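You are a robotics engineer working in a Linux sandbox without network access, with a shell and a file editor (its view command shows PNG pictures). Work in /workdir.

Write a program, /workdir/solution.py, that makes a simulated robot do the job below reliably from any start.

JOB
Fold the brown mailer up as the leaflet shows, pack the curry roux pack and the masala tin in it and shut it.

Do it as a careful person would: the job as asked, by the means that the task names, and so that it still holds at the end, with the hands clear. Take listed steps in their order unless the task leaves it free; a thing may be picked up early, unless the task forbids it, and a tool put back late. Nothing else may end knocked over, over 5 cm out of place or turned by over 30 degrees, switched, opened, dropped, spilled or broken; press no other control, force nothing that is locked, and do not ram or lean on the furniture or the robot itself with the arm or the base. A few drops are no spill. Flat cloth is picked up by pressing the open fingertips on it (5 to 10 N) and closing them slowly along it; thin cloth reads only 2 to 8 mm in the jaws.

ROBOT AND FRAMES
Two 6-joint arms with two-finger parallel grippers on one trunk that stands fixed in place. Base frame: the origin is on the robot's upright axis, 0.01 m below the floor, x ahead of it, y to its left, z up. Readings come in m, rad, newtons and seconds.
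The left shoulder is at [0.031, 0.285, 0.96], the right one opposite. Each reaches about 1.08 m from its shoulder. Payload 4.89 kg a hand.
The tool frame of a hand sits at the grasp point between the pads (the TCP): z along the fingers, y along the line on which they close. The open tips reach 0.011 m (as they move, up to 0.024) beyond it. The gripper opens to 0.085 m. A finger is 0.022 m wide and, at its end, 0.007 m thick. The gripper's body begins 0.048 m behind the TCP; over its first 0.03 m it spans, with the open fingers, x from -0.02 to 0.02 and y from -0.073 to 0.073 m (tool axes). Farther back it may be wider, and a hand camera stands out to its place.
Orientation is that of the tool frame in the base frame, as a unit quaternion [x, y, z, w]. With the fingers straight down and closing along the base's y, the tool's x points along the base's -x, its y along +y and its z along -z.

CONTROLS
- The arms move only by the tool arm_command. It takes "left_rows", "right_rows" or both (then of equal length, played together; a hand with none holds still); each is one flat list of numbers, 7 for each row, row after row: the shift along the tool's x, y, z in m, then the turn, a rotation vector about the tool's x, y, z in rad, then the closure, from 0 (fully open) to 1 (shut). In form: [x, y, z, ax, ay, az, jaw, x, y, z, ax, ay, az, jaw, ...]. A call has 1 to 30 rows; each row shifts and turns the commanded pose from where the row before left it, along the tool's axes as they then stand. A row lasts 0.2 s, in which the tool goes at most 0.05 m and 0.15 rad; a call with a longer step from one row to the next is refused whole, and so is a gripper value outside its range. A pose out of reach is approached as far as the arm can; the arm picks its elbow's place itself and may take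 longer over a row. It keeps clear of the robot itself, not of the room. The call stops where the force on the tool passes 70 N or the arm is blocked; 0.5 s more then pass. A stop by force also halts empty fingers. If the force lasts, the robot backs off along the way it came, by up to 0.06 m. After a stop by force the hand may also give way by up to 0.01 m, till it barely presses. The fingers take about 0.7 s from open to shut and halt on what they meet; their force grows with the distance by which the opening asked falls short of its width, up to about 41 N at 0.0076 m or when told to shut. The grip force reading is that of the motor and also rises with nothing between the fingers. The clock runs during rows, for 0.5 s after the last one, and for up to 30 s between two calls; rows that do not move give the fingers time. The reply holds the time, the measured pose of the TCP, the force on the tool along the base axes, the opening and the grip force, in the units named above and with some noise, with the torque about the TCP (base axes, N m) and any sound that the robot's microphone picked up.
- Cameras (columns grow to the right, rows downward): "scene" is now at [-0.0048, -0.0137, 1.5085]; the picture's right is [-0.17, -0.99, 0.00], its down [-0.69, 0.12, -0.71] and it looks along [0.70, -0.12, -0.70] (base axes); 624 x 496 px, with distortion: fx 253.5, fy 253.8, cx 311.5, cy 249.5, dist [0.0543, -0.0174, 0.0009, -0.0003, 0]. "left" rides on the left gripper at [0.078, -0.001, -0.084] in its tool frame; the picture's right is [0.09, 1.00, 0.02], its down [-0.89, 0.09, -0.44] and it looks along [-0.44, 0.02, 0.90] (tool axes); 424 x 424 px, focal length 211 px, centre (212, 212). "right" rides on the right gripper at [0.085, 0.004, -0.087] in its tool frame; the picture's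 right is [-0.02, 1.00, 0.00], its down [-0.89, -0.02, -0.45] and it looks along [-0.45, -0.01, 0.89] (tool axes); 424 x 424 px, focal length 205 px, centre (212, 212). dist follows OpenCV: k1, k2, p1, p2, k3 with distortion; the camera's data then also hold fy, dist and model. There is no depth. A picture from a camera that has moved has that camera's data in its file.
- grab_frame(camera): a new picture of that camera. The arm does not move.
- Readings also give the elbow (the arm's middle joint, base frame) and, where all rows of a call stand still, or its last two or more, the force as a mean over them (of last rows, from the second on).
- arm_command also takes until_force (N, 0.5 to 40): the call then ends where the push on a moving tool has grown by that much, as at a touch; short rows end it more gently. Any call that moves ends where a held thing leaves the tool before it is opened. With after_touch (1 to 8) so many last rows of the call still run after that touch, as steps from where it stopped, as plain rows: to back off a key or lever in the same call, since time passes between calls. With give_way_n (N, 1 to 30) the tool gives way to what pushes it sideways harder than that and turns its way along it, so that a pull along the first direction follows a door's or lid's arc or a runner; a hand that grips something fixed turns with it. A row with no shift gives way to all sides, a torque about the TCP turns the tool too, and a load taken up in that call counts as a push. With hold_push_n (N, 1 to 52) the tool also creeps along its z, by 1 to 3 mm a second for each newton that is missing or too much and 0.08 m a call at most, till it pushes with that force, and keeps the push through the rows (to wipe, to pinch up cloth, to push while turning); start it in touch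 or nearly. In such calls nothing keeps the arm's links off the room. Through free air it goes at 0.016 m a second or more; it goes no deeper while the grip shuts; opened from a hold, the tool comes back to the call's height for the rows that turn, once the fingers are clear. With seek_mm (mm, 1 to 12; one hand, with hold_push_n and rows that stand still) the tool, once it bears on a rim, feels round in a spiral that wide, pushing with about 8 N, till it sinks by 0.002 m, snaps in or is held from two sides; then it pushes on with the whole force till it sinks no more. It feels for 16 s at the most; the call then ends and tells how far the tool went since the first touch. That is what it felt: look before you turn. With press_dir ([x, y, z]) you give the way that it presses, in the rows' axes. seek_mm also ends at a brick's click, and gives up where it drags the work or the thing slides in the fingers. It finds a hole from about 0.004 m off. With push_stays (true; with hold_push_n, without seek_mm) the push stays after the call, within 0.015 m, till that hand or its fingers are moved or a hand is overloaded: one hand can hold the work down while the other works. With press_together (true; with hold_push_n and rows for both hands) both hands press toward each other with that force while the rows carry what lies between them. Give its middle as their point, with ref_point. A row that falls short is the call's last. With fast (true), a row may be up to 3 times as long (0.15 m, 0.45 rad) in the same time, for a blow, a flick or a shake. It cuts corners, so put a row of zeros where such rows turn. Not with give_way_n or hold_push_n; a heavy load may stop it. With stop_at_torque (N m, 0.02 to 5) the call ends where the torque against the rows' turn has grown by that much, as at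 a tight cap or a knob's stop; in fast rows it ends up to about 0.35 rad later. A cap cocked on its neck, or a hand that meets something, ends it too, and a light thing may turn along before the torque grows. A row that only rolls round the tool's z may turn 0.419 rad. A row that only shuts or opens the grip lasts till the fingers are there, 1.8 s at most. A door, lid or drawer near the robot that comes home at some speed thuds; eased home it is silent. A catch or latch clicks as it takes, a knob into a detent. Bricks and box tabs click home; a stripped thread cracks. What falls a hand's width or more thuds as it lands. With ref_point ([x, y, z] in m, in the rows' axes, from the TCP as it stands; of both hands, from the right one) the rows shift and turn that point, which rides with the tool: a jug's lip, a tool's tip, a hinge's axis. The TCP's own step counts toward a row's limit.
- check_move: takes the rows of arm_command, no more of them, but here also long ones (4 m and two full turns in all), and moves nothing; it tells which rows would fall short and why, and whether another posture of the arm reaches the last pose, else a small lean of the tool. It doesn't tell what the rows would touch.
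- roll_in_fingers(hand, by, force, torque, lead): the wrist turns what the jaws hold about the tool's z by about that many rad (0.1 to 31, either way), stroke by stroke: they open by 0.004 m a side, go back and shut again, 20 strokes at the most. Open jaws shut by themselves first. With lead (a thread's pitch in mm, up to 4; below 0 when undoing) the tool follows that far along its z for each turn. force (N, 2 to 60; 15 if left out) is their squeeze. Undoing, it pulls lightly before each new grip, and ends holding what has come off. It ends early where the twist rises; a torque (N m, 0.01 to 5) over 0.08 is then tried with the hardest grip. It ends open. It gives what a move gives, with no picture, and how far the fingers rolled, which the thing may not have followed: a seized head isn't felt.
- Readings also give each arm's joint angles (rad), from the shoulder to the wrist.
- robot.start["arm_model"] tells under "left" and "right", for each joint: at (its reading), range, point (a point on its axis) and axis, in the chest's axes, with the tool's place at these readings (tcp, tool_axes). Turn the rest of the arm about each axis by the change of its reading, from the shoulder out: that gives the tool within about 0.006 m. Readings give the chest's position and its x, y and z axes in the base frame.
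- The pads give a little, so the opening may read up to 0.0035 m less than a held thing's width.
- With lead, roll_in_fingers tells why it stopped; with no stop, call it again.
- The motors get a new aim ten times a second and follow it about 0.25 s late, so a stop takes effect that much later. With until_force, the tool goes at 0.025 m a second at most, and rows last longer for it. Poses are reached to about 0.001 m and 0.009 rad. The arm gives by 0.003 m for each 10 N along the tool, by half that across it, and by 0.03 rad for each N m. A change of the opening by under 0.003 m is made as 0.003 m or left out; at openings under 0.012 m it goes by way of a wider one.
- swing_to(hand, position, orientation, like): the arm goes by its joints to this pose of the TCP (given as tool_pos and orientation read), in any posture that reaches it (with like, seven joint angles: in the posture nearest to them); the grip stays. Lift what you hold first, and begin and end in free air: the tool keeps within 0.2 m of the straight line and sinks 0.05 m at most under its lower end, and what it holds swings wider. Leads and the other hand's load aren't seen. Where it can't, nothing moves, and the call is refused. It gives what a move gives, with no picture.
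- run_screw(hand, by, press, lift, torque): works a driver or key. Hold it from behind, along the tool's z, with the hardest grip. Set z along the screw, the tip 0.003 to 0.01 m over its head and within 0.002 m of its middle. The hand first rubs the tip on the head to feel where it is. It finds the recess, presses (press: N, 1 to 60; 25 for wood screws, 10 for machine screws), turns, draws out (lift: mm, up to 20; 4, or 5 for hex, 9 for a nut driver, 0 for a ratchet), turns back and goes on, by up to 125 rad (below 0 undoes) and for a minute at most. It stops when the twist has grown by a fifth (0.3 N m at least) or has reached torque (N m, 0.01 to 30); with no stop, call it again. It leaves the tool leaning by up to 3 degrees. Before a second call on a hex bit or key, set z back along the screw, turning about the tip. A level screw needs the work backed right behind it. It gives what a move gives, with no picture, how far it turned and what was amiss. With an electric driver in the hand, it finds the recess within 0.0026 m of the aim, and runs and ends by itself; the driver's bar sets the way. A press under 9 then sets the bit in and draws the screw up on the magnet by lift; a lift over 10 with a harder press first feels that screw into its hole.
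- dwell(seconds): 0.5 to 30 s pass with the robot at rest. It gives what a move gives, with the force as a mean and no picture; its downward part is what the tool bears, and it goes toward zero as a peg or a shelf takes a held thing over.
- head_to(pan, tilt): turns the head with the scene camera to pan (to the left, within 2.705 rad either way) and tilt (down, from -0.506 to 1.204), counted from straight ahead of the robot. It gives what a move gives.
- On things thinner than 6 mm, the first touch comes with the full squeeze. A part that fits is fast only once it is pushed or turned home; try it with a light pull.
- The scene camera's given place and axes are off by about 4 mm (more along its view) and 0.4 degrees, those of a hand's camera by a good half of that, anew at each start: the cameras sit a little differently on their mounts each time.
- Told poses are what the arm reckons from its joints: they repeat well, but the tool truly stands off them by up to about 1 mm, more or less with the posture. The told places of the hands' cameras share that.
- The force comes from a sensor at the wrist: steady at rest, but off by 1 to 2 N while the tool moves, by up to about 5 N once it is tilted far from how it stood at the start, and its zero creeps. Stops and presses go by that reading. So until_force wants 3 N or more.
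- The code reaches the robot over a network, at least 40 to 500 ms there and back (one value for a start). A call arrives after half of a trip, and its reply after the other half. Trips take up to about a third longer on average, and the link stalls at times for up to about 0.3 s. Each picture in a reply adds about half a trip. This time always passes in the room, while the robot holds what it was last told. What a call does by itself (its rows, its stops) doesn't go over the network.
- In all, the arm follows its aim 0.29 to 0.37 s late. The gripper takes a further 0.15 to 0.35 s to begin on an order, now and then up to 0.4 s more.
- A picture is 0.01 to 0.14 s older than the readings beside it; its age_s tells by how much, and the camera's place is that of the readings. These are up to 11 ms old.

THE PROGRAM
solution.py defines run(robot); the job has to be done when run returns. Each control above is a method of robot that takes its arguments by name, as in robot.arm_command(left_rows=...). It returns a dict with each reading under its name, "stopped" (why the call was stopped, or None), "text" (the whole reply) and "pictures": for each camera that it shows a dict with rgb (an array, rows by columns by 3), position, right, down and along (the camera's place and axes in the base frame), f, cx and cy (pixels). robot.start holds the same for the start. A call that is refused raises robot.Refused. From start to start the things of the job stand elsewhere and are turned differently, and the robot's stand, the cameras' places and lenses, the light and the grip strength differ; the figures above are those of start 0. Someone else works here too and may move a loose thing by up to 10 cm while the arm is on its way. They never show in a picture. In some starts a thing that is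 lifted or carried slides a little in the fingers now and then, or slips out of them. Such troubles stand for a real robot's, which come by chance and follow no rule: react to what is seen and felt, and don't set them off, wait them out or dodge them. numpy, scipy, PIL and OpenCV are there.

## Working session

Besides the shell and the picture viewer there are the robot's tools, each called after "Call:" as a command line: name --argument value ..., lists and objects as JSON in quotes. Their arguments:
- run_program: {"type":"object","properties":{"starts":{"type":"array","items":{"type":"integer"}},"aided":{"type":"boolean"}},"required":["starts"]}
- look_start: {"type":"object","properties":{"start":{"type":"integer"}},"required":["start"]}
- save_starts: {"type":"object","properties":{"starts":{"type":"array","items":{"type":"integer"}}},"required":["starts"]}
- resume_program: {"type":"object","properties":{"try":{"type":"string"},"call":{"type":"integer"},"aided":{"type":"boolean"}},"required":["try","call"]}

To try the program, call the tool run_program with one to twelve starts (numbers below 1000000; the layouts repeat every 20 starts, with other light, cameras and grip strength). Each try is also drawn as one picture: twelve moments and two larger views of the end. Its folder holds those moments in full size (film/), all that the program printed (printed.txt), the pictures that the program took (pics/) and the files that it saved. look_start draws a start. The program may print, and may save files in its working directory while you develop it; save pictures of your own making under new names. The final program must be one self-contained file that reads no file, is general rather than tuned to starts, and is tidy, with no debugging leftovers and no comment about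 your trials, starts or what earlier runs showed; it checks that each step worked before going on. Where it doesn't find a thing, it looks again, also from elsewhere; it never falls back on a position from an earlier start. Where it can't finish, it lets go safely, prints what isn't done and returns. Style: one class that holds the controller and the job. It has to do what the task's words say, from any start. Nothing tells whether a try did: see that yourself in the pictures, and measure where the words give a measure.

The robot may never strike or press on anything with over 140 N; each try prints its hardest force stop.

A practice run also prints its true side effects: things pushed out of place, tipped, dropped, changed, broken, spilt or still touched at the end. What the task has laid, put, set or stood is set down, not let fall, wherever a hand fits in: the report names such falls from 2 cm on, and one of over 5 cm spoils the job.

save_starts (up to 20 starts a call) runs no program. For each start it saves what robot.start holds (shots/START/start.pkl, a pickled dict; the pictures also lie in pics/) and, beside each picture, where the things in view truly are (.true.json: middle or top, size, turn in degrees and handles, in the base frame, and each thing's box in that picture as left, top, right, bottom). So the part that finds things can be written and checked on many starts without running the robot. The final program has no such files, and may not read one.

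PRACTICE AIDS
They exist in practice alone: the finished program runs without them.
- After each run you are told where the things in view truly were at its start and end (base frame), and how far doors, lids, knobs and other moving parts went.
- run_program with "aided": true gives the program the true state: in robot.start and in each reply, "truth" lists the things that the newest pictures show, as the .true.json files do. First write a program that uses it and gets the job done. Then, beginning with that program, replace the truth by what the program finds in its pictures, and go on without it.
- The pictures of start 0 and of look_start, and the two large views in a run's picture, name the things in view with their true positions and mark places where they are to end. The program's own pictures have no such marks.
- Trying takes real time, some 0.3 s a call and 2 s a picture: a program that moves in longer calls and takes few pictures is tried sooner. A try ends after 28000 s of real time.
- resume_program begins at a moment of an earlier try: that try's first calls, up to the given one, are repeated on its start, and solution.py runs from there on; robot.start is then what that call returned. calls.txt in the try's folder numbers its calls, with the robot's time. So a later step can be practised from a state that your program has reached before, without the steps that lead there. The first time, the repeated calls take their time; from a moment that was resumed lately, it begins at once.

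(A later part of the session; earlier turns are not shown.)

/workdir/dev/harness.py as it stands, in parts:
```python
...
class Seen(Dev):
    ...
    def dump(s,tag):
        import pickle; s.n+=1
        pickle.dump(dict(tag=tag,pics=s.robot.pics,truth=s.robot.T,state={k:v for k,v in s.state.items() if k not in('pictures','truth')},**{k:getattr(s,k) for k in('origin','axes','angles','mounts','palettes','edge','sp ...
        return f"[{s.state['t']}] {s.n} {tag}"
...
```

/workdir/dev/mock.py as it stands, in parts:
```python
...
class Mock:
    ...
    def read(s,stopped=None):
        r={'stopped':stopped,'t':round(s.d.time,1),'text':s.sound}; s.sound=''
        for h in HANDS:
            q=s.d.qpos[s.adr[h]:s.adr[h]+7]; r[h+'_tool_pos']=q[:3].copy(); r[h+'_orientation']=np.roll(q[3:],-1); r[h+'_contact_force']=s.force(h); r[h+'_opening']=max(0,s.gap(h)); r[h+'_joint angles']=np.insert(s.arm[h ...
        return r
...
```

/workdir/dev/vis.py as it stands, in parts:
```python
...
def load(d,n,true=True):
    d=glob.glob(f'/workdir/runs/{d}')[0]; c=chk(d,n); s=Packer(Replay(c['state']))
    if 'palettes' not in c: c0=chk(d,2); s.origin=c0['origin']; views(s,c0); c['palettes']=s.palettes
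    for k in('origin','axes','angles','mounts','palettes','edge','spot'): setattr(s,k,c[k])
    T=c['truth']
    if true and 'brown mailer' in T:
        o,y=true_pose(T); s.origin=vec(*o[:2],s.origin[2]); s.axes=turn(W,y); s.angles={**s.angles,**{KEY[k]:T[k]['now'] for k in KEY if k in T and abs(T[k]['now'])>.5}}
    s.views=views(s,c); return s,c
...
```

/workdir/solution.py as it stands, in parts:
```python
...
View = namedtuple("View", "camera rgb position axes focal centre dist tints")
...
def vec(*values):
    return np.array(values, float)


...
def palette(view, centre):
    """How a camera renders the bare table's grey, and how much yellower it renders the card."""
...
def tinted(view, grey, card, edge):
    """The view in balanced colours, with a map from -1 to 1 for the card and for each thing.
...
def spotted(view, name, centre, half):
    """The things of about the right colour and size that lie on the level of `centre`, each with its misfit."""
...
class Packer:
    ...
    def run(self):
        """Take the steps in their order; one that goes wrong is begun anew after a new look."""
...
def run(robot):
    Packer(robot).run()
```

```bash
cd /workdir && sed -n 800,1160p solution.py
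```

```text
    def hold_front(self, hand):
        """Hold the box down by its front wall, with the other hand ready at its own side."""
        other = OTHER[hand]
        out = self.out(other)
        ready = 190 * out - 30 * V + 120 * W, tool(out, (out, 35)), 0
        self.approach({hand: self.front_grip(hand, gap=55, up=60), other: ready})
        self.pinch(hand, *[self.front_grip(hand, gap=gap) for gap in (55, 25, 0, 0)], self.front_grip(hand, up=-3))
        self.holder = hand

    def let_go(self):
        """Release the front wall."""
        hand, self.holder = self.holder, None
        if hand:
            self.go(hand, *[self.front_grip(hand, gap=gap, up=up) for gap, up in ((0, 0), (40, 0), (40, 70))])

    def fold_ear(self, hand, end):
        """Push an ear round by its lower corner, so that its wall does not tip in instead."""
        out = self.out(hand)

        def behind(angle):
            height, radius, slant, lean = (np.interp(angle, (0, 45, 90, 170), values) for values in
                                           ((13, 16, 20, 22), (35, 38, 35, 38), (50, 46, 40, 40), (10, 2, -6, -17)))
            hinge = EAR_U * out + end * (WALL_V + height / 20) * V + height * W
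            axes = tool(out - end * V, (out, slant), (end * V, lean))
            return against(*swung(hinge, out, -end * V, angle, radius), axes)

        start = behind(-42)
        self.travel({hand: (start[0] + 60 * out, *start[1:])}, height=70)
        self.go(hand, *map(behind, np.linspace(-42, 168, 27)))
        self.wait(10)
        self.go(hand, *map(behind, np.linspace(168, 60, 9)))
        self.go(hand, self.shifted(hand, 50 * out))

    def fold_ears(self, hand):
        """Fold both ears on this hand's side in."""
        self.hold_front(OTHER[hand])
        for end in (1, -1):
            self.fold_ear(hand, end)
        self.expect({(ear, self.side(hand)): 95 for ear in ("front ear", "back ear")}, 35)

    def beneath(self, hand, angle):
        """The fingertips under the free end of a side's panels, which stand up by `angle`."""
        out = self.out(hand)
        axes = tool(out, (out, 33))
        hinge = SIDE_U * out - np.interp(angle, (20, 50), (25, 35)) * V + CARD / 2 * W
        edge = swung(hinge, out, W, angle, HEIGHT + RIM + INNER - 1)[0]
        return tips(edge + 21 * axes[:, 2] + np.interp(angle, (14, 25), (6, 0)) * out, axes, at=(-11, 0))

    def lift_side(self, hand):
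        """Tip the box back so that a finger gets under the side's panels."""
        holder, out = OTHER[hand], self.out(hand)
        self.hold_front(holder)
        clear_of_arm = heading(SHOULDER[holder] - self.origin) + 45 * SIDE[holder]
        self.drag(holder, 0 * V, 0 * V, wrap(clear_of_arm - heading(self.axes @ V)))
        point, axes, _ = self.beneath(hand, 14)
        self.travel({hand: (point + 35 * out - 7 * V, axes, 0)}, height=70)
        tipping = [self.front_grip(holder, a) for a in np.linspace(0, 22, 7)]
        self.go(holder, *tipping)
        self.go(hand, (point - 7 * V, axes, 0), step=8)
        self.move({hand: [self.beneath(hand, a) for a in np.linspace(14, 20, 8)],
                   holder: tipping[::-1] + [self.front_grip(holder, up=-4)]})

    def square_back(self, hand):
        """Nudge the back wall almost upright, so that both its ear and the lid's wing clear the side's panels."""
        out = self.out(hand)
        axes = tool(out, (out, 25), (V, 25))
        path = [against(*swung(across * out + WALL_V * V, V, W, angle, 150), axes)
                for angle, across in ((90, 240), (60, 200), (60, 40), (72, 40), (82, 40), (91, 40))]
        self.go(hand, *path, *path[::-1], step=25)

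    def roll_side(self, hand):
        """Hold a side wall up by its top corner, swing the inner wall down, and press its tab into the slot."""
        other, out, side = OTHER[hand], self.out(hand), self.side(hand)
        top = SIDE_U * out + 2 * V + (HEIGHT + CARD / 2) * W

        def finger(point, lean=38):
            return tips(point - 4 * V, tool(out, (out, lean), (-V, 17)), at=(-11, 0))

        def outer(angle, radius):
            return finger(swung(top - HEIGHT * W, out, W, angle, radius)[0])

        def over(angle, radius, wall=90):
            hinge = top + HEIGHT * (out * cos(wall) + W * (sin(wall) - 1))
            return finger(swung(hinge, W, -out, angle + wall - 90, radius)[0] + 1.5 * W, min(38, 90 - angle))

        def inward(lean):
            return tool(-V, (-out, lean), (-V, 14))

        def inside(angle):
            radius, lean = (np.interp(angle, (120, 155), values) for values in ((48, 54), (35, 40)))
            return against(*swung(top - RIM * out * sin(min(angle, 90)), W, -out, angle, radius), inward(lean))

        def home(beyond, depth):
            return against(top - (RIM + CARD / 2 - beyond) * out - depth * W, -out, inward(40))

        self.go(hand, *[self.beneath(hand, a) for a in range(20, 71, 5)])
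        self.go(hand, *[over(a, 45) for a in range(-10, 81, 10)], step=10)
        self.go(hand, over(50, 45), outer(60, 100), outer(40, 140), step=20)
        self.angles.update({("outer", side): 50, ("rim", side): 35})
        self.square_back(hand)
        self.go(hand, outer(30, 110), outer(30, 85), step=20)
        if self.angles["inner", side]:
            self.go(hand, *[outer(wall, 57) for wall in range(33, 88, 9)], outer(87, 72), step=6)
        else:
            self.go(hand, *[over(35, 14, wall) for wall in range(25, 89, 9)], step=6)
        self.go(hand, over(35, 15), over(50, 14), over(60, 13), step=3)
        self.press(hand, 18)
        self.let_go()
        self.travel({other: inside(35)}, height=130)
        self.angles["inner", side] = 55
        self.go(other, *map(inside, range(40, 156, 5)))
        self.go(other, home(-10, 52), home(2, 47), home(9, 45), step=2)
        self.move({hand: [over(a, 13) for a in (68, 76, 84)], other: [home(9, d) for d in (47, 50, 53)]}, step=2)
        self.press(hand, 28)
        self.go(other, home(-4, 52), home(-25, 30), home(-35, -40), step=15)
        self.travel({hand: self.shifted(hand, 60 * W + 40 * out)}, height=0)

    def fold_side(self, hand):
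        """Roll the side's panels over the ears until their tab locks."""
        self.heard = ""
        self.lift_side(hand)
        self.roll_side(hand)
        self.angles.update({(name, self.side(hand)): 90 for name in ("rim", "inner", "front ear", "back ear")},
                           front=89.5, back=89.5)
        self.expect({("outer", self.side(hand)): 90}, 12)
        if "click" not in self.heard:
            raise Trouble("a side's tab did not click into its slot")

    # --------------------------------------------------------------- packing

    def face_robot(self):
        """Turn the box round, so that its open front is toward the robot."""
        goal = max(660, self.spot[0] - 20) * U
        for _ in range(4):
            shift, angle = (goal - self.origin) * LEVEL, -heading(self.axes @ V)
            if np.linalg.norm(shift) < 25 and abs(angle) < 10:
                return
            self.carry(shift, angle, 0 * V)
            self.locate()
        raise Trouble("the box would not turn round")

    def take(self, hand, name):
        """Grip a thing on the table lightly by its sides."""
        thing = self.find(hand, name)
        for _ in range(8):
            far = stretch(hand, thing.top) - (REACH - 30)
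            if far > 0:
                self.travel({hand: self.pin(hand, thing.top, 0)})
                self.slide(hand, min(far + 25, 130) * unit((SHOULDER[hand] - thing.top) * LEVEL))
                thing = self.find(hand, name)
                continue
            easy = turn(W, -20 * SIDE[hand]) @ -U
            camera = thing.along * np.sign(thing.along @ easy) if name == PACK else SIDE[hand] * V
            point, axes = self.local(thing.top - BITE * W, tool(camera))
            self.travel({hand: tips(point + 60 * W, axes, 80)}, 0)
            aimed, thing = thing, (self.sight(name, hand) or [self.find(hand, name)])[0]
            if np.linalg.norm(thing.top - aimed.top) < 4 and (name == TIN or abs(thing.along @ aimed.along) > cos(5)):
                break
        else:
            raise Trouble(f"the {name} does not stay within reach")
        self.go(hand, tips(point + 60 * W, axes, 80), tips(point + 30 * W, axes, 80))
        if not self.go(hand, tips(point, axes, 80), step=5, until_force=6):
            raise Trouble(f"the fingers met something beside the {name}")
        for gap in thing.width + np.arange(3, -20, -3.1):
            with suppress(Trouble):  # Jaws that barely touch a thing may open again, which stops the call.
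                self.go(hand, *[tips(point, axes, gap)] * 4)
            if self.holding(hand):
                return
        raise Trouble(f"the fingers closed beside the {name}")

    def packed(self, name):
        """Whether the last look showed this thing in the box."""
        inside = self.origin + (grid(30 * W, 40, 2) * (1.8, 1, 1)) @ self.axes.T
        return any(np.mean(sample(view.tints[name], project(view, inside)) > 0) > 0.04 for view in self.views)

    def bring_over(self, hand, axes):
        """Carry the held thing low over the table to the box's side, and lift it over the wall."""
        out, gap, lifted = self.out(hand), self.gap[hand], self.shifted(hand, 14 * W)
        self.go(hand, lifted, step=5)
        self.go(hand, self.shifted(hand, max(0, 260 - lifted[0] @ out) * out), step=25)
        self.travel({hand: tips(260 * out - 25 * V + 24 * W, axes, gap)}, 0)
        self.go(hand, *[tips(across * out - 25 * V + up * W, axes, gap)
                        for across, up in ((185, 24), (185, OVER_RIM), (0, OVER_RIM))], step=25)

    def set_down(self, hand, point, axes):
        """Lower the held thing into the box, a little aside if a finger lands on a wall, and let it go."""
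        gap, width = self.gap[hand], self.opening(hand)
        for aside in (0, 5, -5):
            goal = tips(point + aside * V, axes, gap)
            self.go(hand, (goal[0] + (point[2] - OVER_RIM) * axes[:, 2], axes, gap), step=15)
            self.go(hand, goal, step=4, until_force=7)
            if (self.place(hand) - goal[0])[2] < 19:
                break
        else:
            raise Trouble("the fingers do not get into the box")
        self.go(hand, *[self.shifted(hand, 0, width + extra) for extra in (0, 4, 7.5, 7.5, 7.5)])
        self.go(hand, *[self.shifted(hand, -90 * axes[:, 2] - forward * V) for forward in (0, 20)], step=15)

    def pack(self, hand, name):
        """Put a thing into the box, which the other hand holds down; the tin goes on top of the pack."""
        if self.packed(name):
            return
        point, axes = (12 * W - 5 * V, tool(-U, (-V, 3))) if name == PACK else (25 * W, tool(-V))
        self.face_robot()
        self.hold_rim(OTHER[hand], -25, 12)
        self.take(hand, name)
        self.bring_over(hand, axes)
        self.set_down(hand, point, axes)
        self.locate()
        if not self.packed(name):
            raise Trouble(f"the {name} is not to be seen in the box")

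    # -------------------------------------------------------------- shutting

    def on_tuck(self, lid, tuck, radius):
        """Point and normal of the tuck flap's outer face at these angles of the two creases."""
        return swung(LID_HINGE + LID * (W * cos(lid) - V * sin(lid)), W, -V, lid + tuck, radius)

    def tuck_grip(self, hand, angle=0.0, gap=0.0, radius=24):
        """The fingers astride the tuck flap; past halfway the lid leans back, which keeps the wrist off the table."""
        out, lid = self.out(hand), np.interp(angle, (55, 105), (0, -28))
        point, normal = self.on_tuck(lid, angle, radius)
        return (*tips(point - CARD / 2 * normal + 15 * out, tool(out, (out, 15), (-V, lid + angle)))[:2], gap)

    def hold_tuck(self, hand):
        self.travel({hand: self.tuck_grip(hand, self.angles["tuck"], 70, 60)}, CLEAR + 20)
        self.pinch(hand, *[self.tuck_grip(hand, self.angles["tuck"], gap) for gap in (70, 35, 0, 0)])

    def fold_wing(self, hand):
        """Steady the lid by its tuck flap, and push a wing round."""
        other, out = OTHER[hand], self.out(hand)

        def behind(angle):
            axes = tool(out, (out, 55), (V, np.interp(angle, (0, 150), (0, -20))))
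            return against(*swung(LID_HINGE + WING_U * out + 58 * W, out, -V, angle, 41), axes)

        point, axes, _ = behind(-25)
        self.approach({hand: (point + 60 * out, axes, 0)}, height=0)
        self.hold_tuck(other)
        self.go(hand, *map(behind, np.linspace(-25, 170, 25)))
        self.wait(10)
        self.go(hand, *map(behind, np.linspace(170, 70, 9)))
        self.go(hand, self.shifted(hand, 50 * out))
        self.release_tuck(other, 0)
        self.expect({("wing", self.side(hand)): 100}, 20)

    def release_tuck(self, hand, angle):
        self.go(hand, *[self.tuck_grip(hand, angle, 35, radius) for radius in (24, 24, 80)])

    def hold_rim(self, hand, along=5, newtons=40):
        """Bear down on a side wall's outer corner, this far toward the lid from its middle."""
        out = self.out(hand)
        self.approach({hand: tips(89 * out + along * V + 70 * W, tool(out, (out, 22)), at=(-11, 0))})
        self.press(hand, newtons)

    def crease_tuck(self, hand):
        """Bend the tuck flap only part way, since its spring is what holds the lid shut."""
        self.hold_rim(OTHER[hand])
        self.hold_tuck(hand)
        self.go(hand, *[self.tuck_grip(hand, a) for a in np.linspace(self.angles["tuck"], 105, 16)])
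        self.wait(6)
        self.go(hand, *[self.tuck_grip(hand, a) for a in range(105, 55, -8)])
        self.release_tuck(hand, 57)
        self.expect({"tuck": 56}, 20, BESIDE)

    def on_lid(self, hand, angle):
        """The fingertips on the lid's outer face."""
        out = self.out(hand)
        return against(*swung(LID_HINGE - 55 * out, W, -V, angle, 82), tool(out, (out, 15)))

    def crease_lid(self, hand):
        """Hold the lid down for a while, so that it stays half shut."""
        self.hold_rim(OTHER[hand])
        self.travel({hand: self.on_lid(hand, -15)}, CLEAR)
        self.go(hand, *[self.on_lid(hand, a) for a in range(-10, 86, 5)])
        self.wait(10)
        self.go(hand, *[self.on_lid(hand, a) for a in range(85, 29, -11)])
        self.expect({"lid": 51}, 15, BESIDE)

    def tuck_in(self, hand):
        """Back the box with one hand while the other curls the tuck flap in behind the front wall."""
        other, out = OTHER[hand], self.out(hand)

        def finger(lid, tuck):
            point, normal = self.on_tuck(lid, tuck, 37)
            return against(point - 55 * out, normal, tool(out, (out, 15), (-V, 30)))

        back = against(-62 * out + (WALL_V + CARD / 2) * V + 48 * W, V, tool(-out, (-out, 50), (V, 15)))
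        self.approach({hand: finger(42, 50), other: (back[0] + 12 * V, *back[1:])}, 150)
        self.go(other, back, step=4)
        for lid, tuck in ((51, 56), (56, 72), (52, 90), (46, 104), (45, 122), (54, 122), (63, 120), (65, 108)):
            self.go(hand, finger(lid, tuck), step=4)
        self.go(hand, self.shifted(hand, -20 * V), step=4)

    def press_lid(self, hand):
        """Press the lid home, and leave it time to spring back if it is going to."""
        self.travel({hand: self.on_lid(hand, 50)}, 160)
        self.go(hand, *[self.on_lid(hand, a) for a in range(50, 91, 4)])
        self.press(hand, 15)
        self.wait(10)
        self.travel({hand: self.shifted(hand, 80 * W)})
        self.wait(3)

    def shut(self, hand):
        self.tuck_in(hand)
        self.press_lid(hand)
        self.expect({"lid": 90, "tuck": 80}, 11, BESIDE)

    # --------------------------------------------------------------- the job

    def stand_clear(self):
        """Set down and let go of whatever the hands hold, and draw them back, the one that holds the box last."""
        for hand in sorted(set(HANDS) - {self.holder}, key=lambda hand: (hand in self.pressing, hand)):
            if self.gap[hand] > 30 and self.holding(hand):
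                self.go(hand, self.shifted(hand, -100 * W), step=4, until_force=5)
            gap, fingers = min(85, self.opening(hand) + 7.5), self.aimed(hand)[1][:, 2]
            self.go(hand, *[self.shifted(hand, -back * fingers, gap) for back in (0, 0, 0, 70)], step=15)
        self.let_go()

    def steps(self):
        """The job in the leaflet's order: each step's title, method and arguments."""
        return [("finding the mailer", self.survey),
                ("making room on the left", self.make_room, "left", PACK),
                ("making room on the right", self.make_room, "right", TIN),
                ("the front wall", self.raise_front),
                ("the back wall", self.raise_back),
                ("the first two ears", self.fold_ears, "left"),
                ("the other two ears", self.fold_ears, "right"),
                ("the first side", self.fold_side, "right"),
                ("the second side", self.fold_side, "left"),
                ("packing the " + PACK, self.pack, "left", PACK),
                ("packing the " + TIN, self.pack, "right", TIN),
                ("the lid's first wing", self.fold_wing, "right"),
                ("the lid's second wing", self.fold_wing, "left"),
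                ("the tuck flap", self.crease_tuck, "right"),
                ("the lid's crease", self.crease_lid, "right"),
                ("shutting the lid", self.shut, "right")]

    def run(self):
        """Take the steps in their order; one that goes wrong is begun anew after a new look."""
        steps, failures = self.steps(), 0
        while steps and failures < TRIES:
            title, action, *arguments = steps[0]
            try:
                if failures and self.edge:
                    self.locate()
                action(*arguments)
                steps, failures = steps[1:], 0
            except (Trouble, self.robot.Refused) as trouble:
                print(f"Trouble with {title}: {trouble}.")
                failures += 1
                with suppress(Trouble, self.robot.Refused):
                    self.stand_clear()
        if steps:
            print("Not done:", ", ".join(step[0] for step in steps))

def run(robot):
    Packer(robot).run()
```

```bash
cd /workdir && for s in 124 126 128 129 130 132 134 136 138 139 147 155; do echo "== $s"; cat runs/048_start$s/printed.txt; ls runs/048_start$s; done; ls runs/048_start128/pics
```

```text
== 124
Trouble with packing the masala tin: a move was stopped: stopped in row 2 (right hand): the held thing left the tool; the commanded pose is now the measured one.
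calls.txt
film
film.png
pics
printed.txt
solution.py
== 126
calls.txt
film
film.png
pics
printed.txt
solution.py
== 128
Trouble with packing the masala tin: the fingers found nothing to bear on.
calls.txt
film
film.png
pics
printed.txt
solution.py
== 129
Trouble with making room on the right: the fingers found nothing to bear on.
calls.txt
film
film.png
pics
printed.txt
solution.py
== 130
calls.txt
film
film.png
pics
printed.txt
solution.py
== 132
Trouble with packing the masala tin: a move was stopped: stopped in row 7 (right hand): the held thing left the tool; the commanded pose is now the measured one.
calls.txt
film
film.png
pics
printed.txt
solution.py
== 134
Trouble with packing the curry roux pack: a move was stopped: stopped in row 11 (left hand): the held thing left the tool; the commanded pose is now the measured one.
calls.txt
film
film.png
pics
printed.txt
solution.py
== 136
calls.txt
film
film.png
pics
printed.txt
solution.py
== 138
calls.txt
film
film.png
pics
printed.txt
solution.py
== 139
calls.txt
film
film.png
pics
printed.txt
solution.py
== 147
calls.txt
film
film.png
pics
printed.txt
solution.py
== 155
Trouble with packing the masala tin: the fingers closed beside the masala tin.
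calls.txt
film
film.png
pics
printed.txt
solution.py
000_left.json
000_left.png
000_right.json
000_right.png
000_scene.json
000_scene.png
002_left.json
002_left.png
003_right.json
003_right.png
004_scene.json
004_scene.png
012_left.json
012_left.png
013_right.json
013_right.png
014_scene.json
014_scene.png
017_left.json
017_left.png
018_right.json
018_right.png
021_left.json
021_left.png
022_right.json
022_right.png
025_left.json
025_left.png
026_right.json
026_right.png
027_scene.json
027_scene.png
028_scene.json
028_scene.png
029_left.json
029_left.png
033_left.json
033_left.png
034_scene.json
034_scene.png
035_right.json
035_right.png
039_right.json
039_right.png
043_scene.json
043_scene.png
054_left.json
054_left.png
055_right.json
055_right.png
056_scene.json
056_scene.png
060_scene.json
060_scene.png
076_left.json
076_left.png
077_right.json
077_right.png
078_scene.json
078_scene.png
080_scene.json
080_scene.png
093_left.json
093_left.png
094_right.json
094_right.png
095_scene.json
095_scene.png
098_scene.json
098_scene.png
108_left.json
108_left.png
109_right.json
109_right.png
111_scene.json
111_scene.png
114_scene.json
114_scene.png
124_left.json
124_left.png
125_right.json
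125_right.png
126_scene.json
126_scene.png
129_scene.json
129_scene.png
143_scene.json
143_scene.png
149_left.json
149_left.png
151_right.json
151_right.png
152_scene.json
152_scene.png
155_scene.json
155_scene.png
164_left.json
164_left.png
165_right.json
165_right.png
166_scene.json
166_scene.png
169_scene.json
169_scene.png
188_left.json
188_left.png
189_right.json
189_right.png
190_scene.json
190_scene.png
192_scene.json
192_scene.png
210_left.json
210_left.png
211_right.json
211_right.png
212_scene.json
212_scene.png
214_scene.json
214_scene.png
233_left.json
233_left.png
234_right.json
234_right.png
235_scene.json
235_scene.png
238_scene.json
238_scene.png
270_left.json
270_left.png
271_right.json
271_right.png
272_scene.json
272_scene.png
275_scene.json
275_scene.png
306_left.json
306_left.png
307_right.json
307_right.png
308_scene.json
308_scene.png
310_scene.json
310_scene.png
317_left.json
317_left.png
318_right.json
318_right.png
319_scene.json
319_scene.png
321_scene.json
321_scene.png
324_scene.json
324_scene.png
325_left.json
325_left.png
327_left.json
327_left.png
330_left.json
330_left.png
349_left.json
349_left.png
350_right.json
350_right.png
351_scene.json
351_scene.png
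353_scene.json
353_scene.png
356_scene.json
356_scene.png
357_right.json
357_right.png
359_right.json
359_right.png
367_left.json
367_left.png
368_right.json
368_right.png
369_scene.json
369_scene.png
371_scene.json
371_scene.png
374_scene.json
374_scene.png
375_right.json
375_right.png
377_right.json
377_right.png
383_scene.json
383_scene.png
384_right.json
384_right.png
387_right.json
387_right.png
389_right.json
389_right.png
407_left.json
407_left.png
408_right.json
408_right.png
409_scene.json
409_scene.png
412_scene.json
412_scene.png
422_left.json
422_left.png
423_right.json
423_right.png
424_scene.json
424_scene.png
426_scene.json
426_scene.png
438_left.json
438_left.png
439_right.json
439_right.png
440_scene.json
440_scene.png
442_scene.json
442_scene.png
454_left.json
454_left.png
455_right.json
455_right.png
456_scene.json
456_scene.png
459_scene.json
459_scene.png
469_left.json
469_left.png
470_right.json
470_right.png
471_scene.json
471_scene.png
473_scene.json
473_scene.png
494_left.json
494_left.png
495_right.json
495_right.png
496_scene.json
496_scene.png
```

```bash
cd /workdir && cat dev/endpics.py; for s in 124 147; do echo "== $s"; ls runs/048_start$s/pics/*.png | sed 's/.*\///' | tail -60 | tr '\n' ' '; echo; wc -l runs/048_start$s/calls.txt; done; tail -5 runs/048_start124/calls.txt | cut -c1-300
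```

```text
"""endpics.py run : for each start the box before the tuck is creased, and at the end"""
import sys,glob,cv2,numpy as np
A=[];B=[]
for d in sorted(glob.glob(f'/workdir/runs/{sys.argv[1]}*')):
    fs=sorted(glob.glob(d+'/pics/*left.png'))
    import json
    high=[f for f in fs if json.load(open(f[:-4]+'.json'))['position'][2]>1.05]
    calls=[l.split() for l in open(d+'/calls.txt') if l[0].isdigit()]; n=[int(c[0]) for c in calls if c[3]=='dwell'][-4:][0]
    high=[f for f in high if int(f.split('/')[-1][:3])<n]
    a=cv2.resize(cv2.imread(high[-1])[20:200,100:320],(220,180)); cv2.putText(a,d.split('start')[-1],(3,14),0,.5,(255,255,255),1); A.append(a)
    B.append(cv2.resize(cv2.imread(fs[-1])[0:230,70:350],(220,180)))
n=min(6,(len(A)+1)//2); rows=[]
for k in range(0,len(A),n):
    for L in (A,B): rows.append(np.hstack(L[k:k+n]+[0*L[0]]*(n-len(L[k:k+n]))))
cv2.imwrite('/workdir/pics/a.png',np.uint8(255*(np.vstack(rows)/255.)**.7))
== 124
201_scene.png 204_scene.png 236_left.png 237_right.png 238_scene.png 241_scene.png 272_left.png 273_right.png 274_scene.png 276_scene.png 283_left.png 284_right.png 285_scene.png 287_scene.png 290_scene.png 291_left.png 293_left.png 295_left.png 315_left.png 316_right.png 317_scene.png 319_scene.png 322_scene.png 323_right.png 326_right.png 333_scene.png 334_right.png 336_right.png 339_right.png 351_left.png 352_right.png 353_scene.png 355_scene.png 358_scene.png 359_right.png 362_right.png 364_right.png 382_left.png 383_right.png 384_scene.png 387_scene.png 397_left.png 398_right.png 399_scene.png 401_scene.png 411_left.png 412_right.png 413_scene.png 415_scene.png 427_left.png 428_right.png 429_scene.png 431_scene.png 440_left.png 441_right.png 442_scene.png 444_scene.png 464_left.png 465_right.png 466_scene.png 
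427 runs/048_start124/calls.txt
== 147
150_scene.png 153_scene.png 171_left.png 172_right.png 173_scene.png 175_scene.png 192_left.png 193_right.png 194_scene.png 196_scene.png 229_left.png 230_right.png 231_scene.png 233_scene.png 263_left.png 264_right.png 265_scene.png 267_scene.png 274_left.png 275_right.png 276_scene.png 278_scene.png 281_scene.png 282_left.png 284_left.png 291_scene.png 292_left.png 294_left.png 296_left.png 315_left.png 316_right.png 317_scene.png 319_scene.png 322_scene.png 323_right.png 325_right.png 328_right.png 345_left.png 346_right.png 347_scene.png 349_scene.png 359_left.png 360_right.png 361_scene.png 363_scene.png 374_left.png 375_right.png 376_scene.png 378_scene.png 390_left.png 391_right.png 392_scene.png 394_scene.png 405_left.png 406_right.png 407_scene.png 410_scene.png 432_left.png 433_right.png 434_scene.png 
394 runs/048_start147/calls.txt
423 1011.0 s dwell
424 1015.2 s arm_command
425 1015.2 s grab_frame
426 1015.3 s grab_frame
427 1015.5 s grab_frame
```

View /workdir/runs/048_start124/film.png

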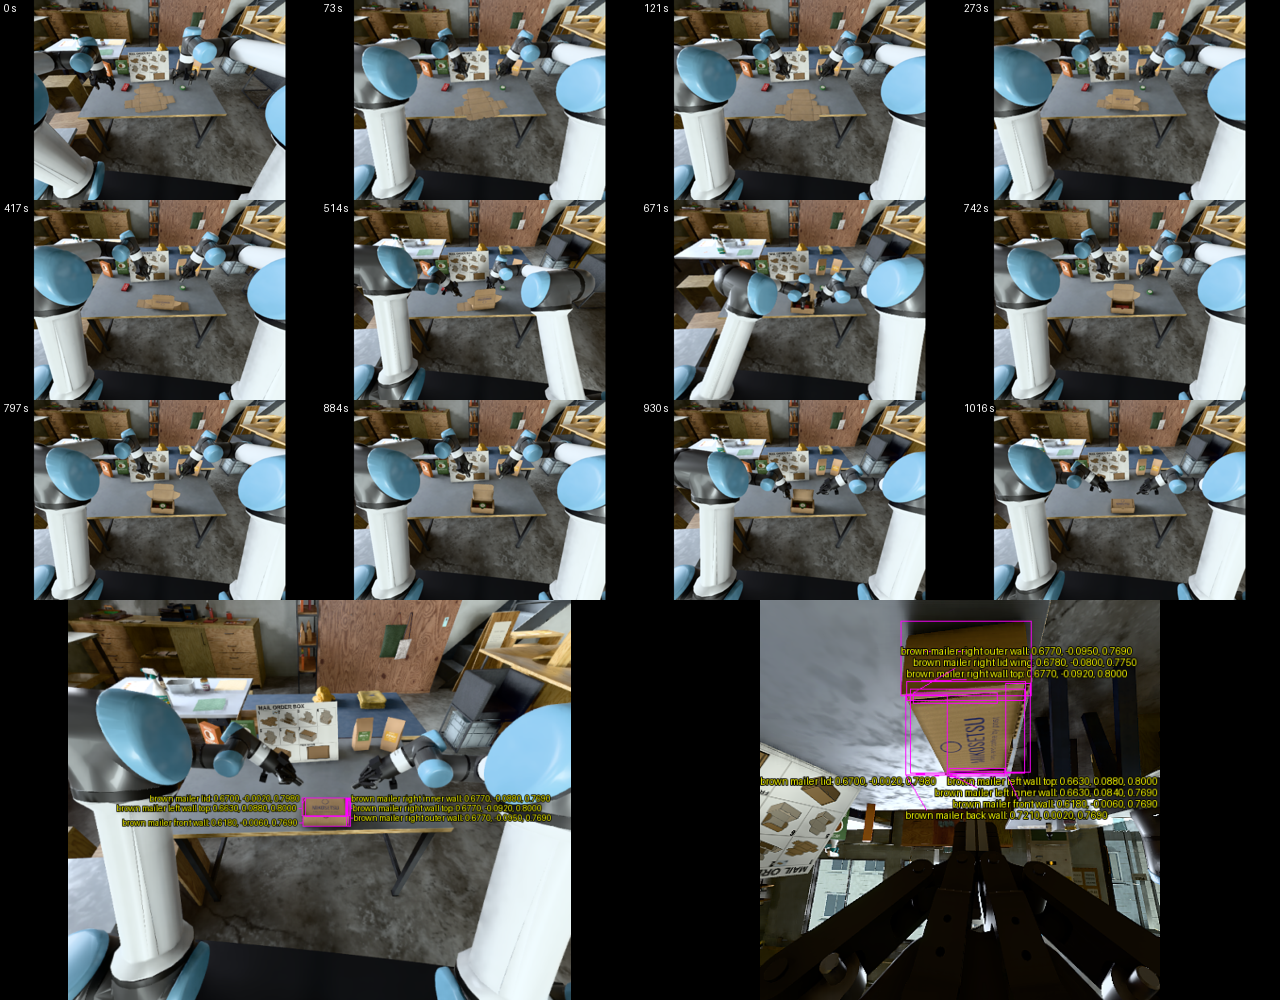

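View /workdir/runs/048_start147/film.png

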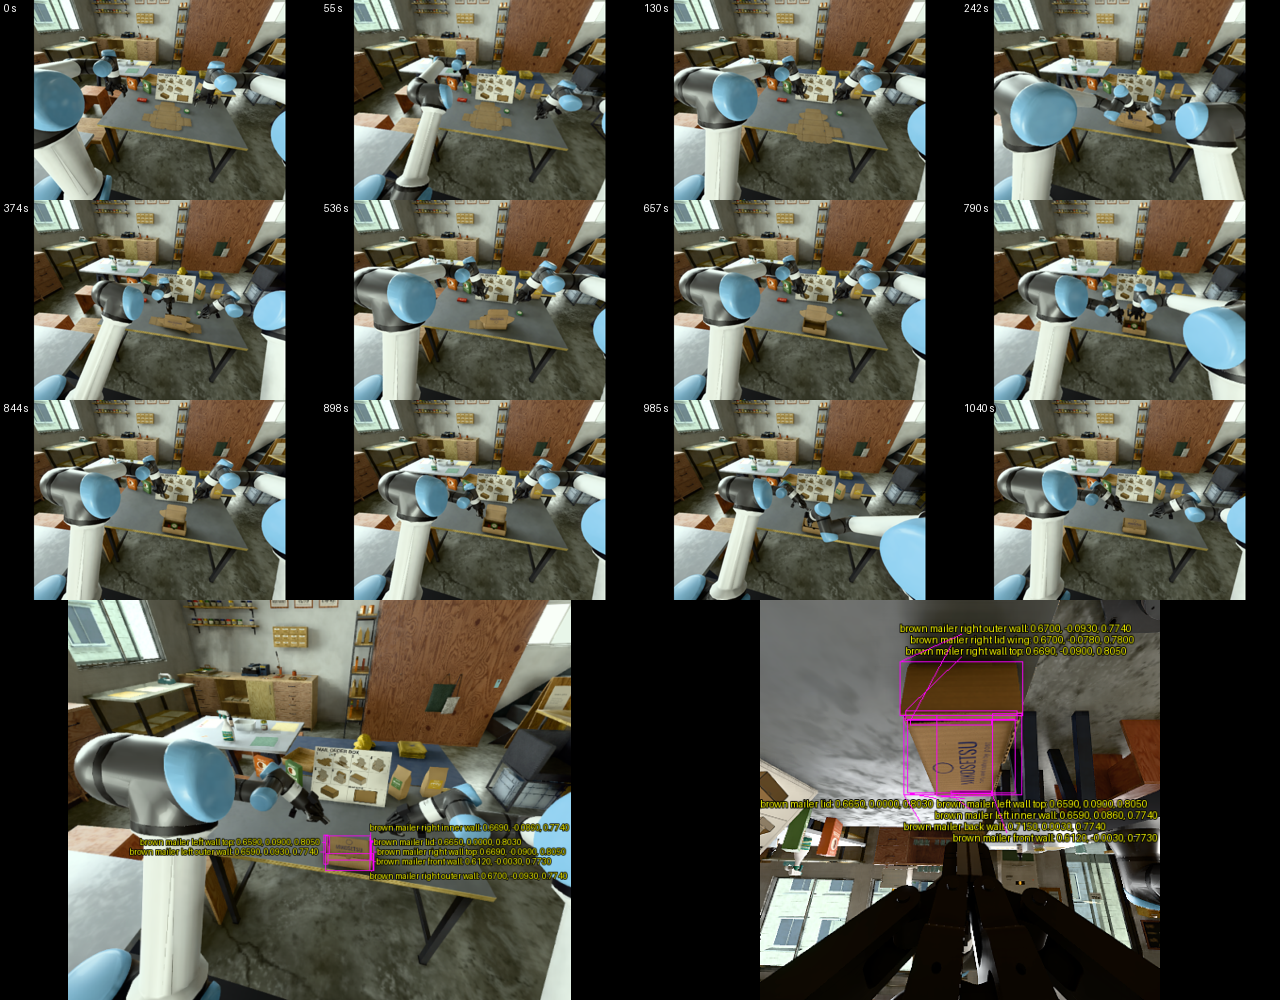

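```bash
cd /workdir && cat > dev/endpics.py <<'E'
"""endpics.py run : for each start the box after the second wing (4th last look), and at the end"""
import sys,glob,cv2,numpy as np
A=[];B=[]
for d in sorted(glob.glob(f'/workdir/runs/{sys.argv[1]}*')):
    fs=sorted(glob.glob(d+'/pics/*left.png'))
    a=cv2.resize(cv2.imread(fs[-5])[20:200,100:320],(220,180)); cv2.putText(a,d.split('start')[-1],(3,14),0,.5,(255,255,255),1); A.append(a)
    B.append(cv2.resize(cv2.imread(fs[-1])[0:230,70:350],(220,180)))
n=min(6,(len(A)+1)//2); rows=[]
for k in range(0,len(A),n):
    for L in (A,B): rows.append(np.hstack(L[k:k+n]+[0*L[0]]*(n-len(L[k:k+n]))))
cv2.imwrite('/workdir/pics/a.png',np.uint8(255*(np.vstack(rows)/255.)**.7))
E
python3 dev/endpics.py 048
for s in 129 155; do echo "== $s"; ls runs/048_start$s/pics/*.png | sed 's/.*\///' | tr '\n' ' '; echo; done; grep -n -i "stop" runs/048_start{124,132,134}/calls.txt | cut -c1-200 | head -30
```

```text
== 129
000_left.png 000_right.png 000_scene.png 002_left.png 003_right.png 004_scene.png 013_left.png 014_right.png 015_scene.png 018_left.png 019_right.png 023_left.png 024_right.png 028_left.png 029_right.png 030_scene.png 031_scene.png 032_left.png 036_left.png 037_scene.png 038_right.png 042_right.png 052_left.png 053_right.png 054_scene.png 055_scene.png 056_right.png 060_right.png 068_scene.png 069_right.png 071_right.png 074_scene.png 085_left.png 086_right.png 087_scene.png 091_scene.png 105_scene.png 113_left.png 114_right.png 115_scene.png 118_scene.png 127_left.png 128_right.png 129_scene.png 132_scene.png 152_left.png 153_right.png 154_scene.png 157_scene.png 176_left.png 177_right.png 178_scene.png 181_scene.png 199_left.png 200_right.png 201_scene.png 204_scene.png 235_left.png 236_right.png 237_scene.png 239_scene.png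 269_left.png 270_right.png 271_scene.png 273_scene.png 280_left.png 281_right.png 282_scene.png 284_scene.png 287_scene.png 288_left.png 291_left.png 293_left.png 312_left.png 313_right.png 314_scene.png 316_scene.png 319_scene.png 320_right.png 323_right.png 325_right.png 343_left.png 344_right.png 345_scene.png 348_scene.png 359_left.png 360_right.png 361_scene.png 363_scene.png 374_left.png 375_right.png 376_scene.png 379_scene.png 391_left.png 392_right.png 393_scene.png 395_scene.png 405_left.png 406_right.png 407_scene.png 409_scene.png 431_left.png 432_right.png 433_scene.png 
== 155
000_left.png 000_right.png 000_scene.png 004_left.png 005_right.png 006_scene.png 015_left.png 016_right.png 017_scene.png 021_left.png 022_right.png 025_left.png 026_right.png 029_left.png 030_right.png 031_scene.png 032_scene.png 033_left.png 036_left.png 045_scene.png 046_left.png 048_left.png 057_scene.png 058_left.png 062_left.png 063_scene.png 064_right.png 068_right.png 070_scene.png 080_left.png 081_right.png 082_scene.png 084_scene.png 093_left.png 094_right.png 095_scene.png 098_scene.png 110_left.png 111_right.png 112_scene.png 115_scene.png 128_scene.png 135_left.png 136_right.png 137_scene.png 139_scene.png 149_left.png 150_right.png 151_scene.png 154_scene.png 172_left.png 173_right.png 174_scene.png 177_scene.png 195_left.png 196_right.png 197_scene.png 199_scene.png 217_left.png 218_right.png 219_scene.png 222_scene.png 252_left.png 253_right.png 254_scene.png 256_scene.png 286_left.png 287_right.png 288_scene.png 291_scene.png 297_left.png 298_right.png 299_scene.png 301_scene.png 304_scene.png 305_left.png 307_left.png 309_left.png 330_left.png 331_right.png 332_scene.png 334_scene.png 337_scene.png 338_right.png 340_right.png 343_right.png 359_left.png 360_right.png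 362_scene.png 364_scene.png 367_scene.png 368_right.png 370_right.png 372_right.png 389_left.png 390_right.png 391_scene.png 393_scene.png 403_left.png 404_right.png 405_scene.png 407_scene.png 417_left.png 418_right.png 419_scene.png 421_scene.png 433_left.png 434_right.png 435_scene.png 437_scene.png 447_left.png 448_right.png 449_scene.png 452_scene.png 473_left.png 474_right.png 475_scene.png 
```

View /workdir/pics/a.png

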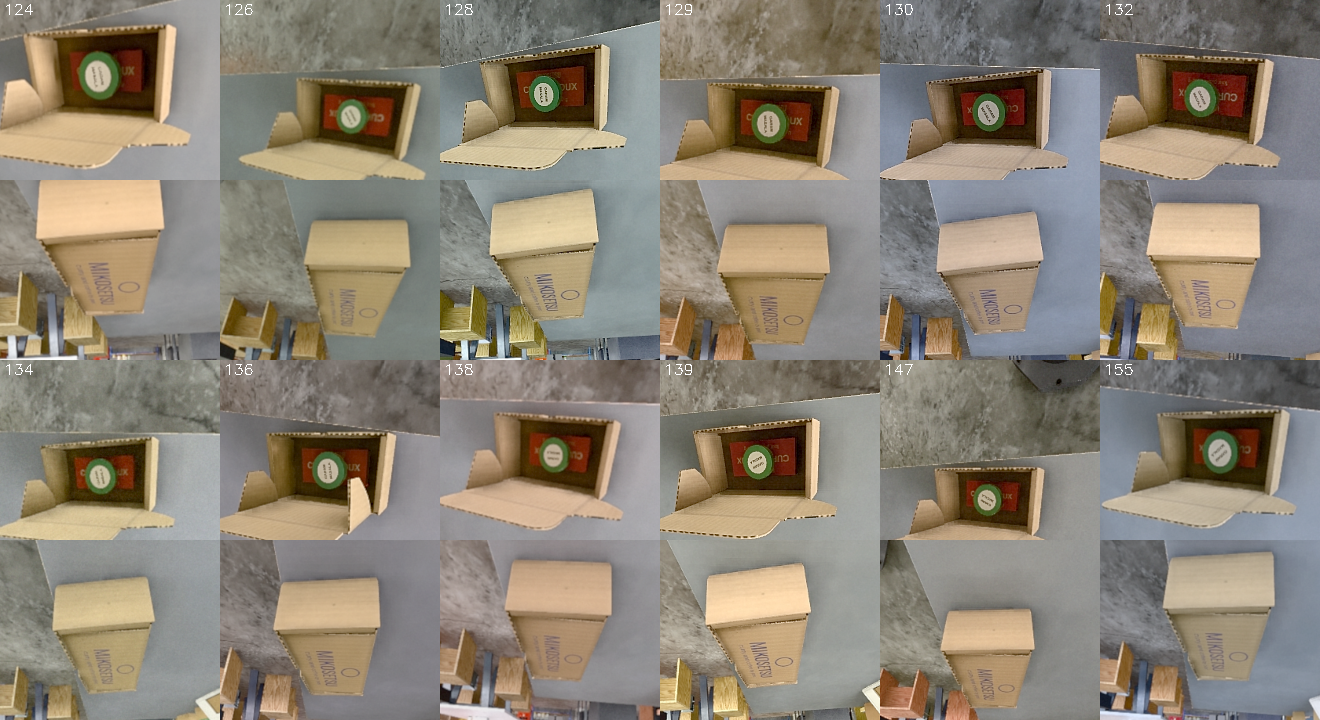

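```bash
cd /workdir && cat > /tmp/t.py <<'E'
import sys, json, cv2, numpy as np
sys.path.insert(0,'/workdir')
import solution as S
def view(s,n):
    f=f'runs/048_start{s}/pics/{n}'
    shot=json.load(open(f+'.json')); rgb=cv2.imread(f+'.png')[...,::-1]
    cam=n.split('_')[1]
    return S.View(cam, cv2.GaussianBlur(np.float32(rgb),(0,0),.7)+4,1000*S.vec(*shot['position']),np.c_[shot['right'],shot['down'],shot['along']],S.vec(shot['f'],shot.get('fy',shot['f'])),S.vec(shot['cx'],shot['cy']),shot.get('dist',np.zeros(5)),None)
rows=[]
for s,first,ns in ((128,'003_right',['356_scene','357_right','359_right','369_scene','374_scene','375_right','377_right']),(129,'003_right',['037_scene','038_right','042_right','054_scene','055_scene','056_right','060_right']),(155,'005_right',['337_scene','340_right','343_right','362_scene','367_scene','370_right','372_right'])):
    c=S.vec(750,0,738)
    pal={'right':S.palette(view(s,first),c),'scene':S.palette(view(s,'000_scene'),c)}
    row=[]
    for n in ns:
        v=view(s,n); v=S.tinted(v,*pal[v.camera],None)
        f=sorted(S.spotted(v,S.TIN,c,750),key=lambda x:x[0])
        print(s,n,[(np.round(t.top[:2]).tolist(),round(t.length),round(t.width)) for _,t in f if t.top[0]<1150][:2])
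        im=cv2.imread(f'runs/048_start{s}/pics/{n}.png')
        if v.camera=='scene': im=im[90:330,230:470]
        im=cv2.resize(im,(240,240)); cv2.putText(im,f'{s} {n}',(3,14),0,.5,(255,255,255),1); row.append(im)
    rows.append(np.hstack(row))
cv2.imwrite('pics/b.png',np.vstack(rows))
E
python3 /tmp/t.py; rm -rf __pycache__
```

```text
128 356_scene [([994.0, -148.0], 57, 49)]
128 357_right [([975.0, -155.0], 56, 48)]
128 359_right [([981.0, -152.0], 56, 54)]
128 369_scene [([923.0, -132.0], 46, 31)]
128 374_scene [([926.0, -132.0], 48, 32)]
128 375_right [([915.0, -127.0], 56, 56)]
128 377_right [([916.0, -124.0], 54, 54)]
129 037_scene [([840.0, -216.0], 63, 48)]
129 038_right [([856.0, -235.0], 57, 56)]
129 042_right [([865.0, -227.0], 58, 58)]
129 054_scene [([882.0, -171.0], 62, 50)]
129 055_scene [([882.0, -172.0], 62, 50)]
129 056_right [([901.0, -182.0], 58, 58)]
129 060_right [([904.0, -184.0], 58, 57)]
155 337_scene [([832.0, -442.0], 66, 64)]
155 340_right [([836.0, -446.0], 62, 62)]
155 343_right [([836.0, -447.0], 58, 57)]
155 362_scene [([846.0, -366.0], 66, 62)]
155 367_scene [([846.0, -365.0], 66, 61)]
155 370_right [([852.0, -369.0], 60, 60)]
155 372_right [([851.0, -370.0], 57, 57)]
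```

View /workdir/pics/b.png

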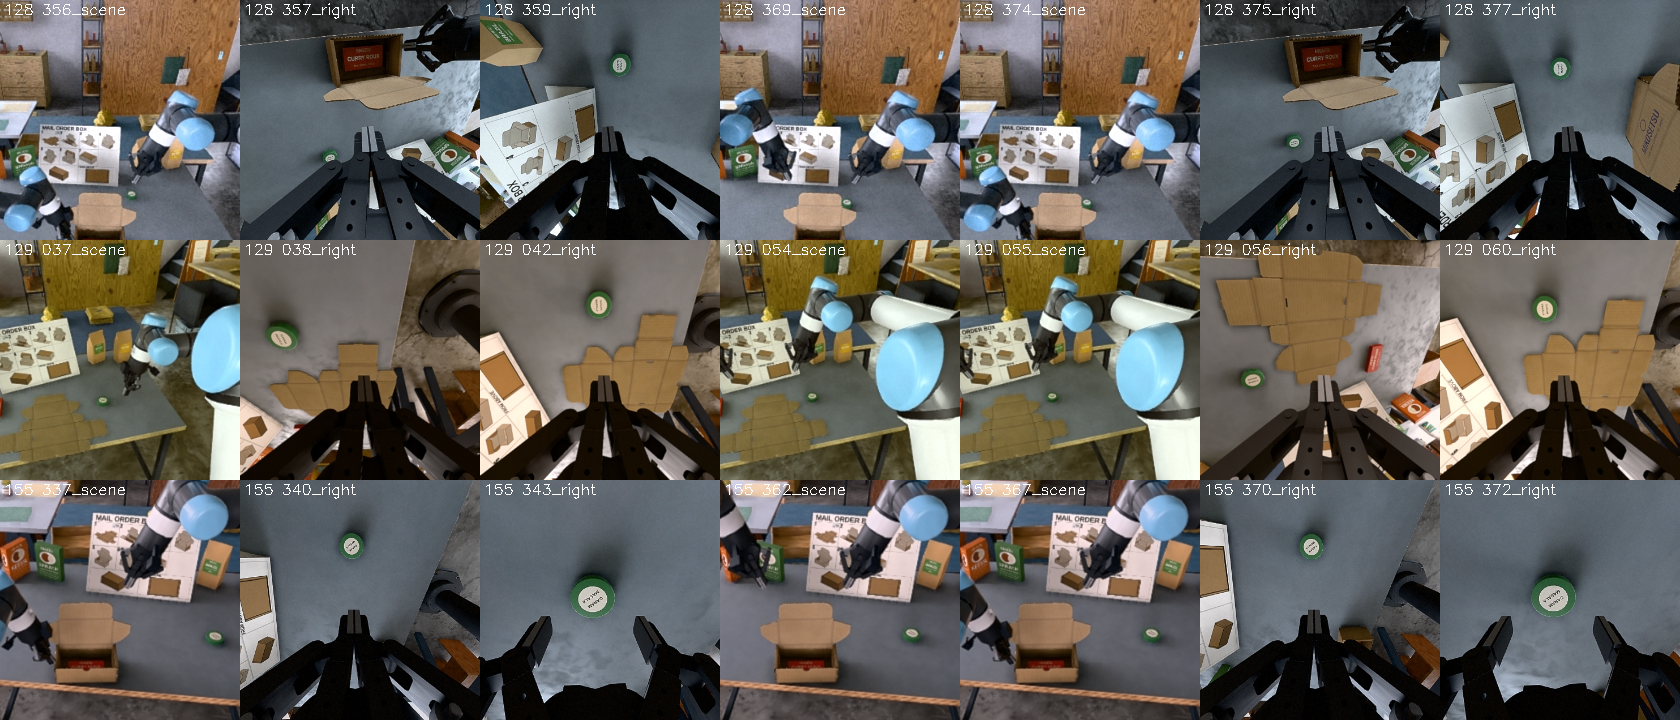

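```bash
cd /workdir; python3 - <<'E'
import ast,re
old=open('solution.py').read()
new=re.sub(r'\n+(    # -{20,} \w+\n)', r'\n\n\1', old)
new=re.sub(r'\n+def run\(robot\):', '\n\n\ndef run(robot):', new).rstrip('\n')+'\n'
assert ast.dump(ast.parse(old))==ast.dump(ast.parse(new))
open('solution.py','w').write(new)
print('AST identical; longest line',max(map(len,new.splitlines())))
E
diff bak/v7/solution.py solution.py; mkdir -p bak/v8 && cp solution.py bak/v8/; grep -n -E "open\(|truth|pickle|imwrite" solution.py
```

```text
AST identical; longest line 120
448d447
< 
616a616
> 
1155a1156
> 
```

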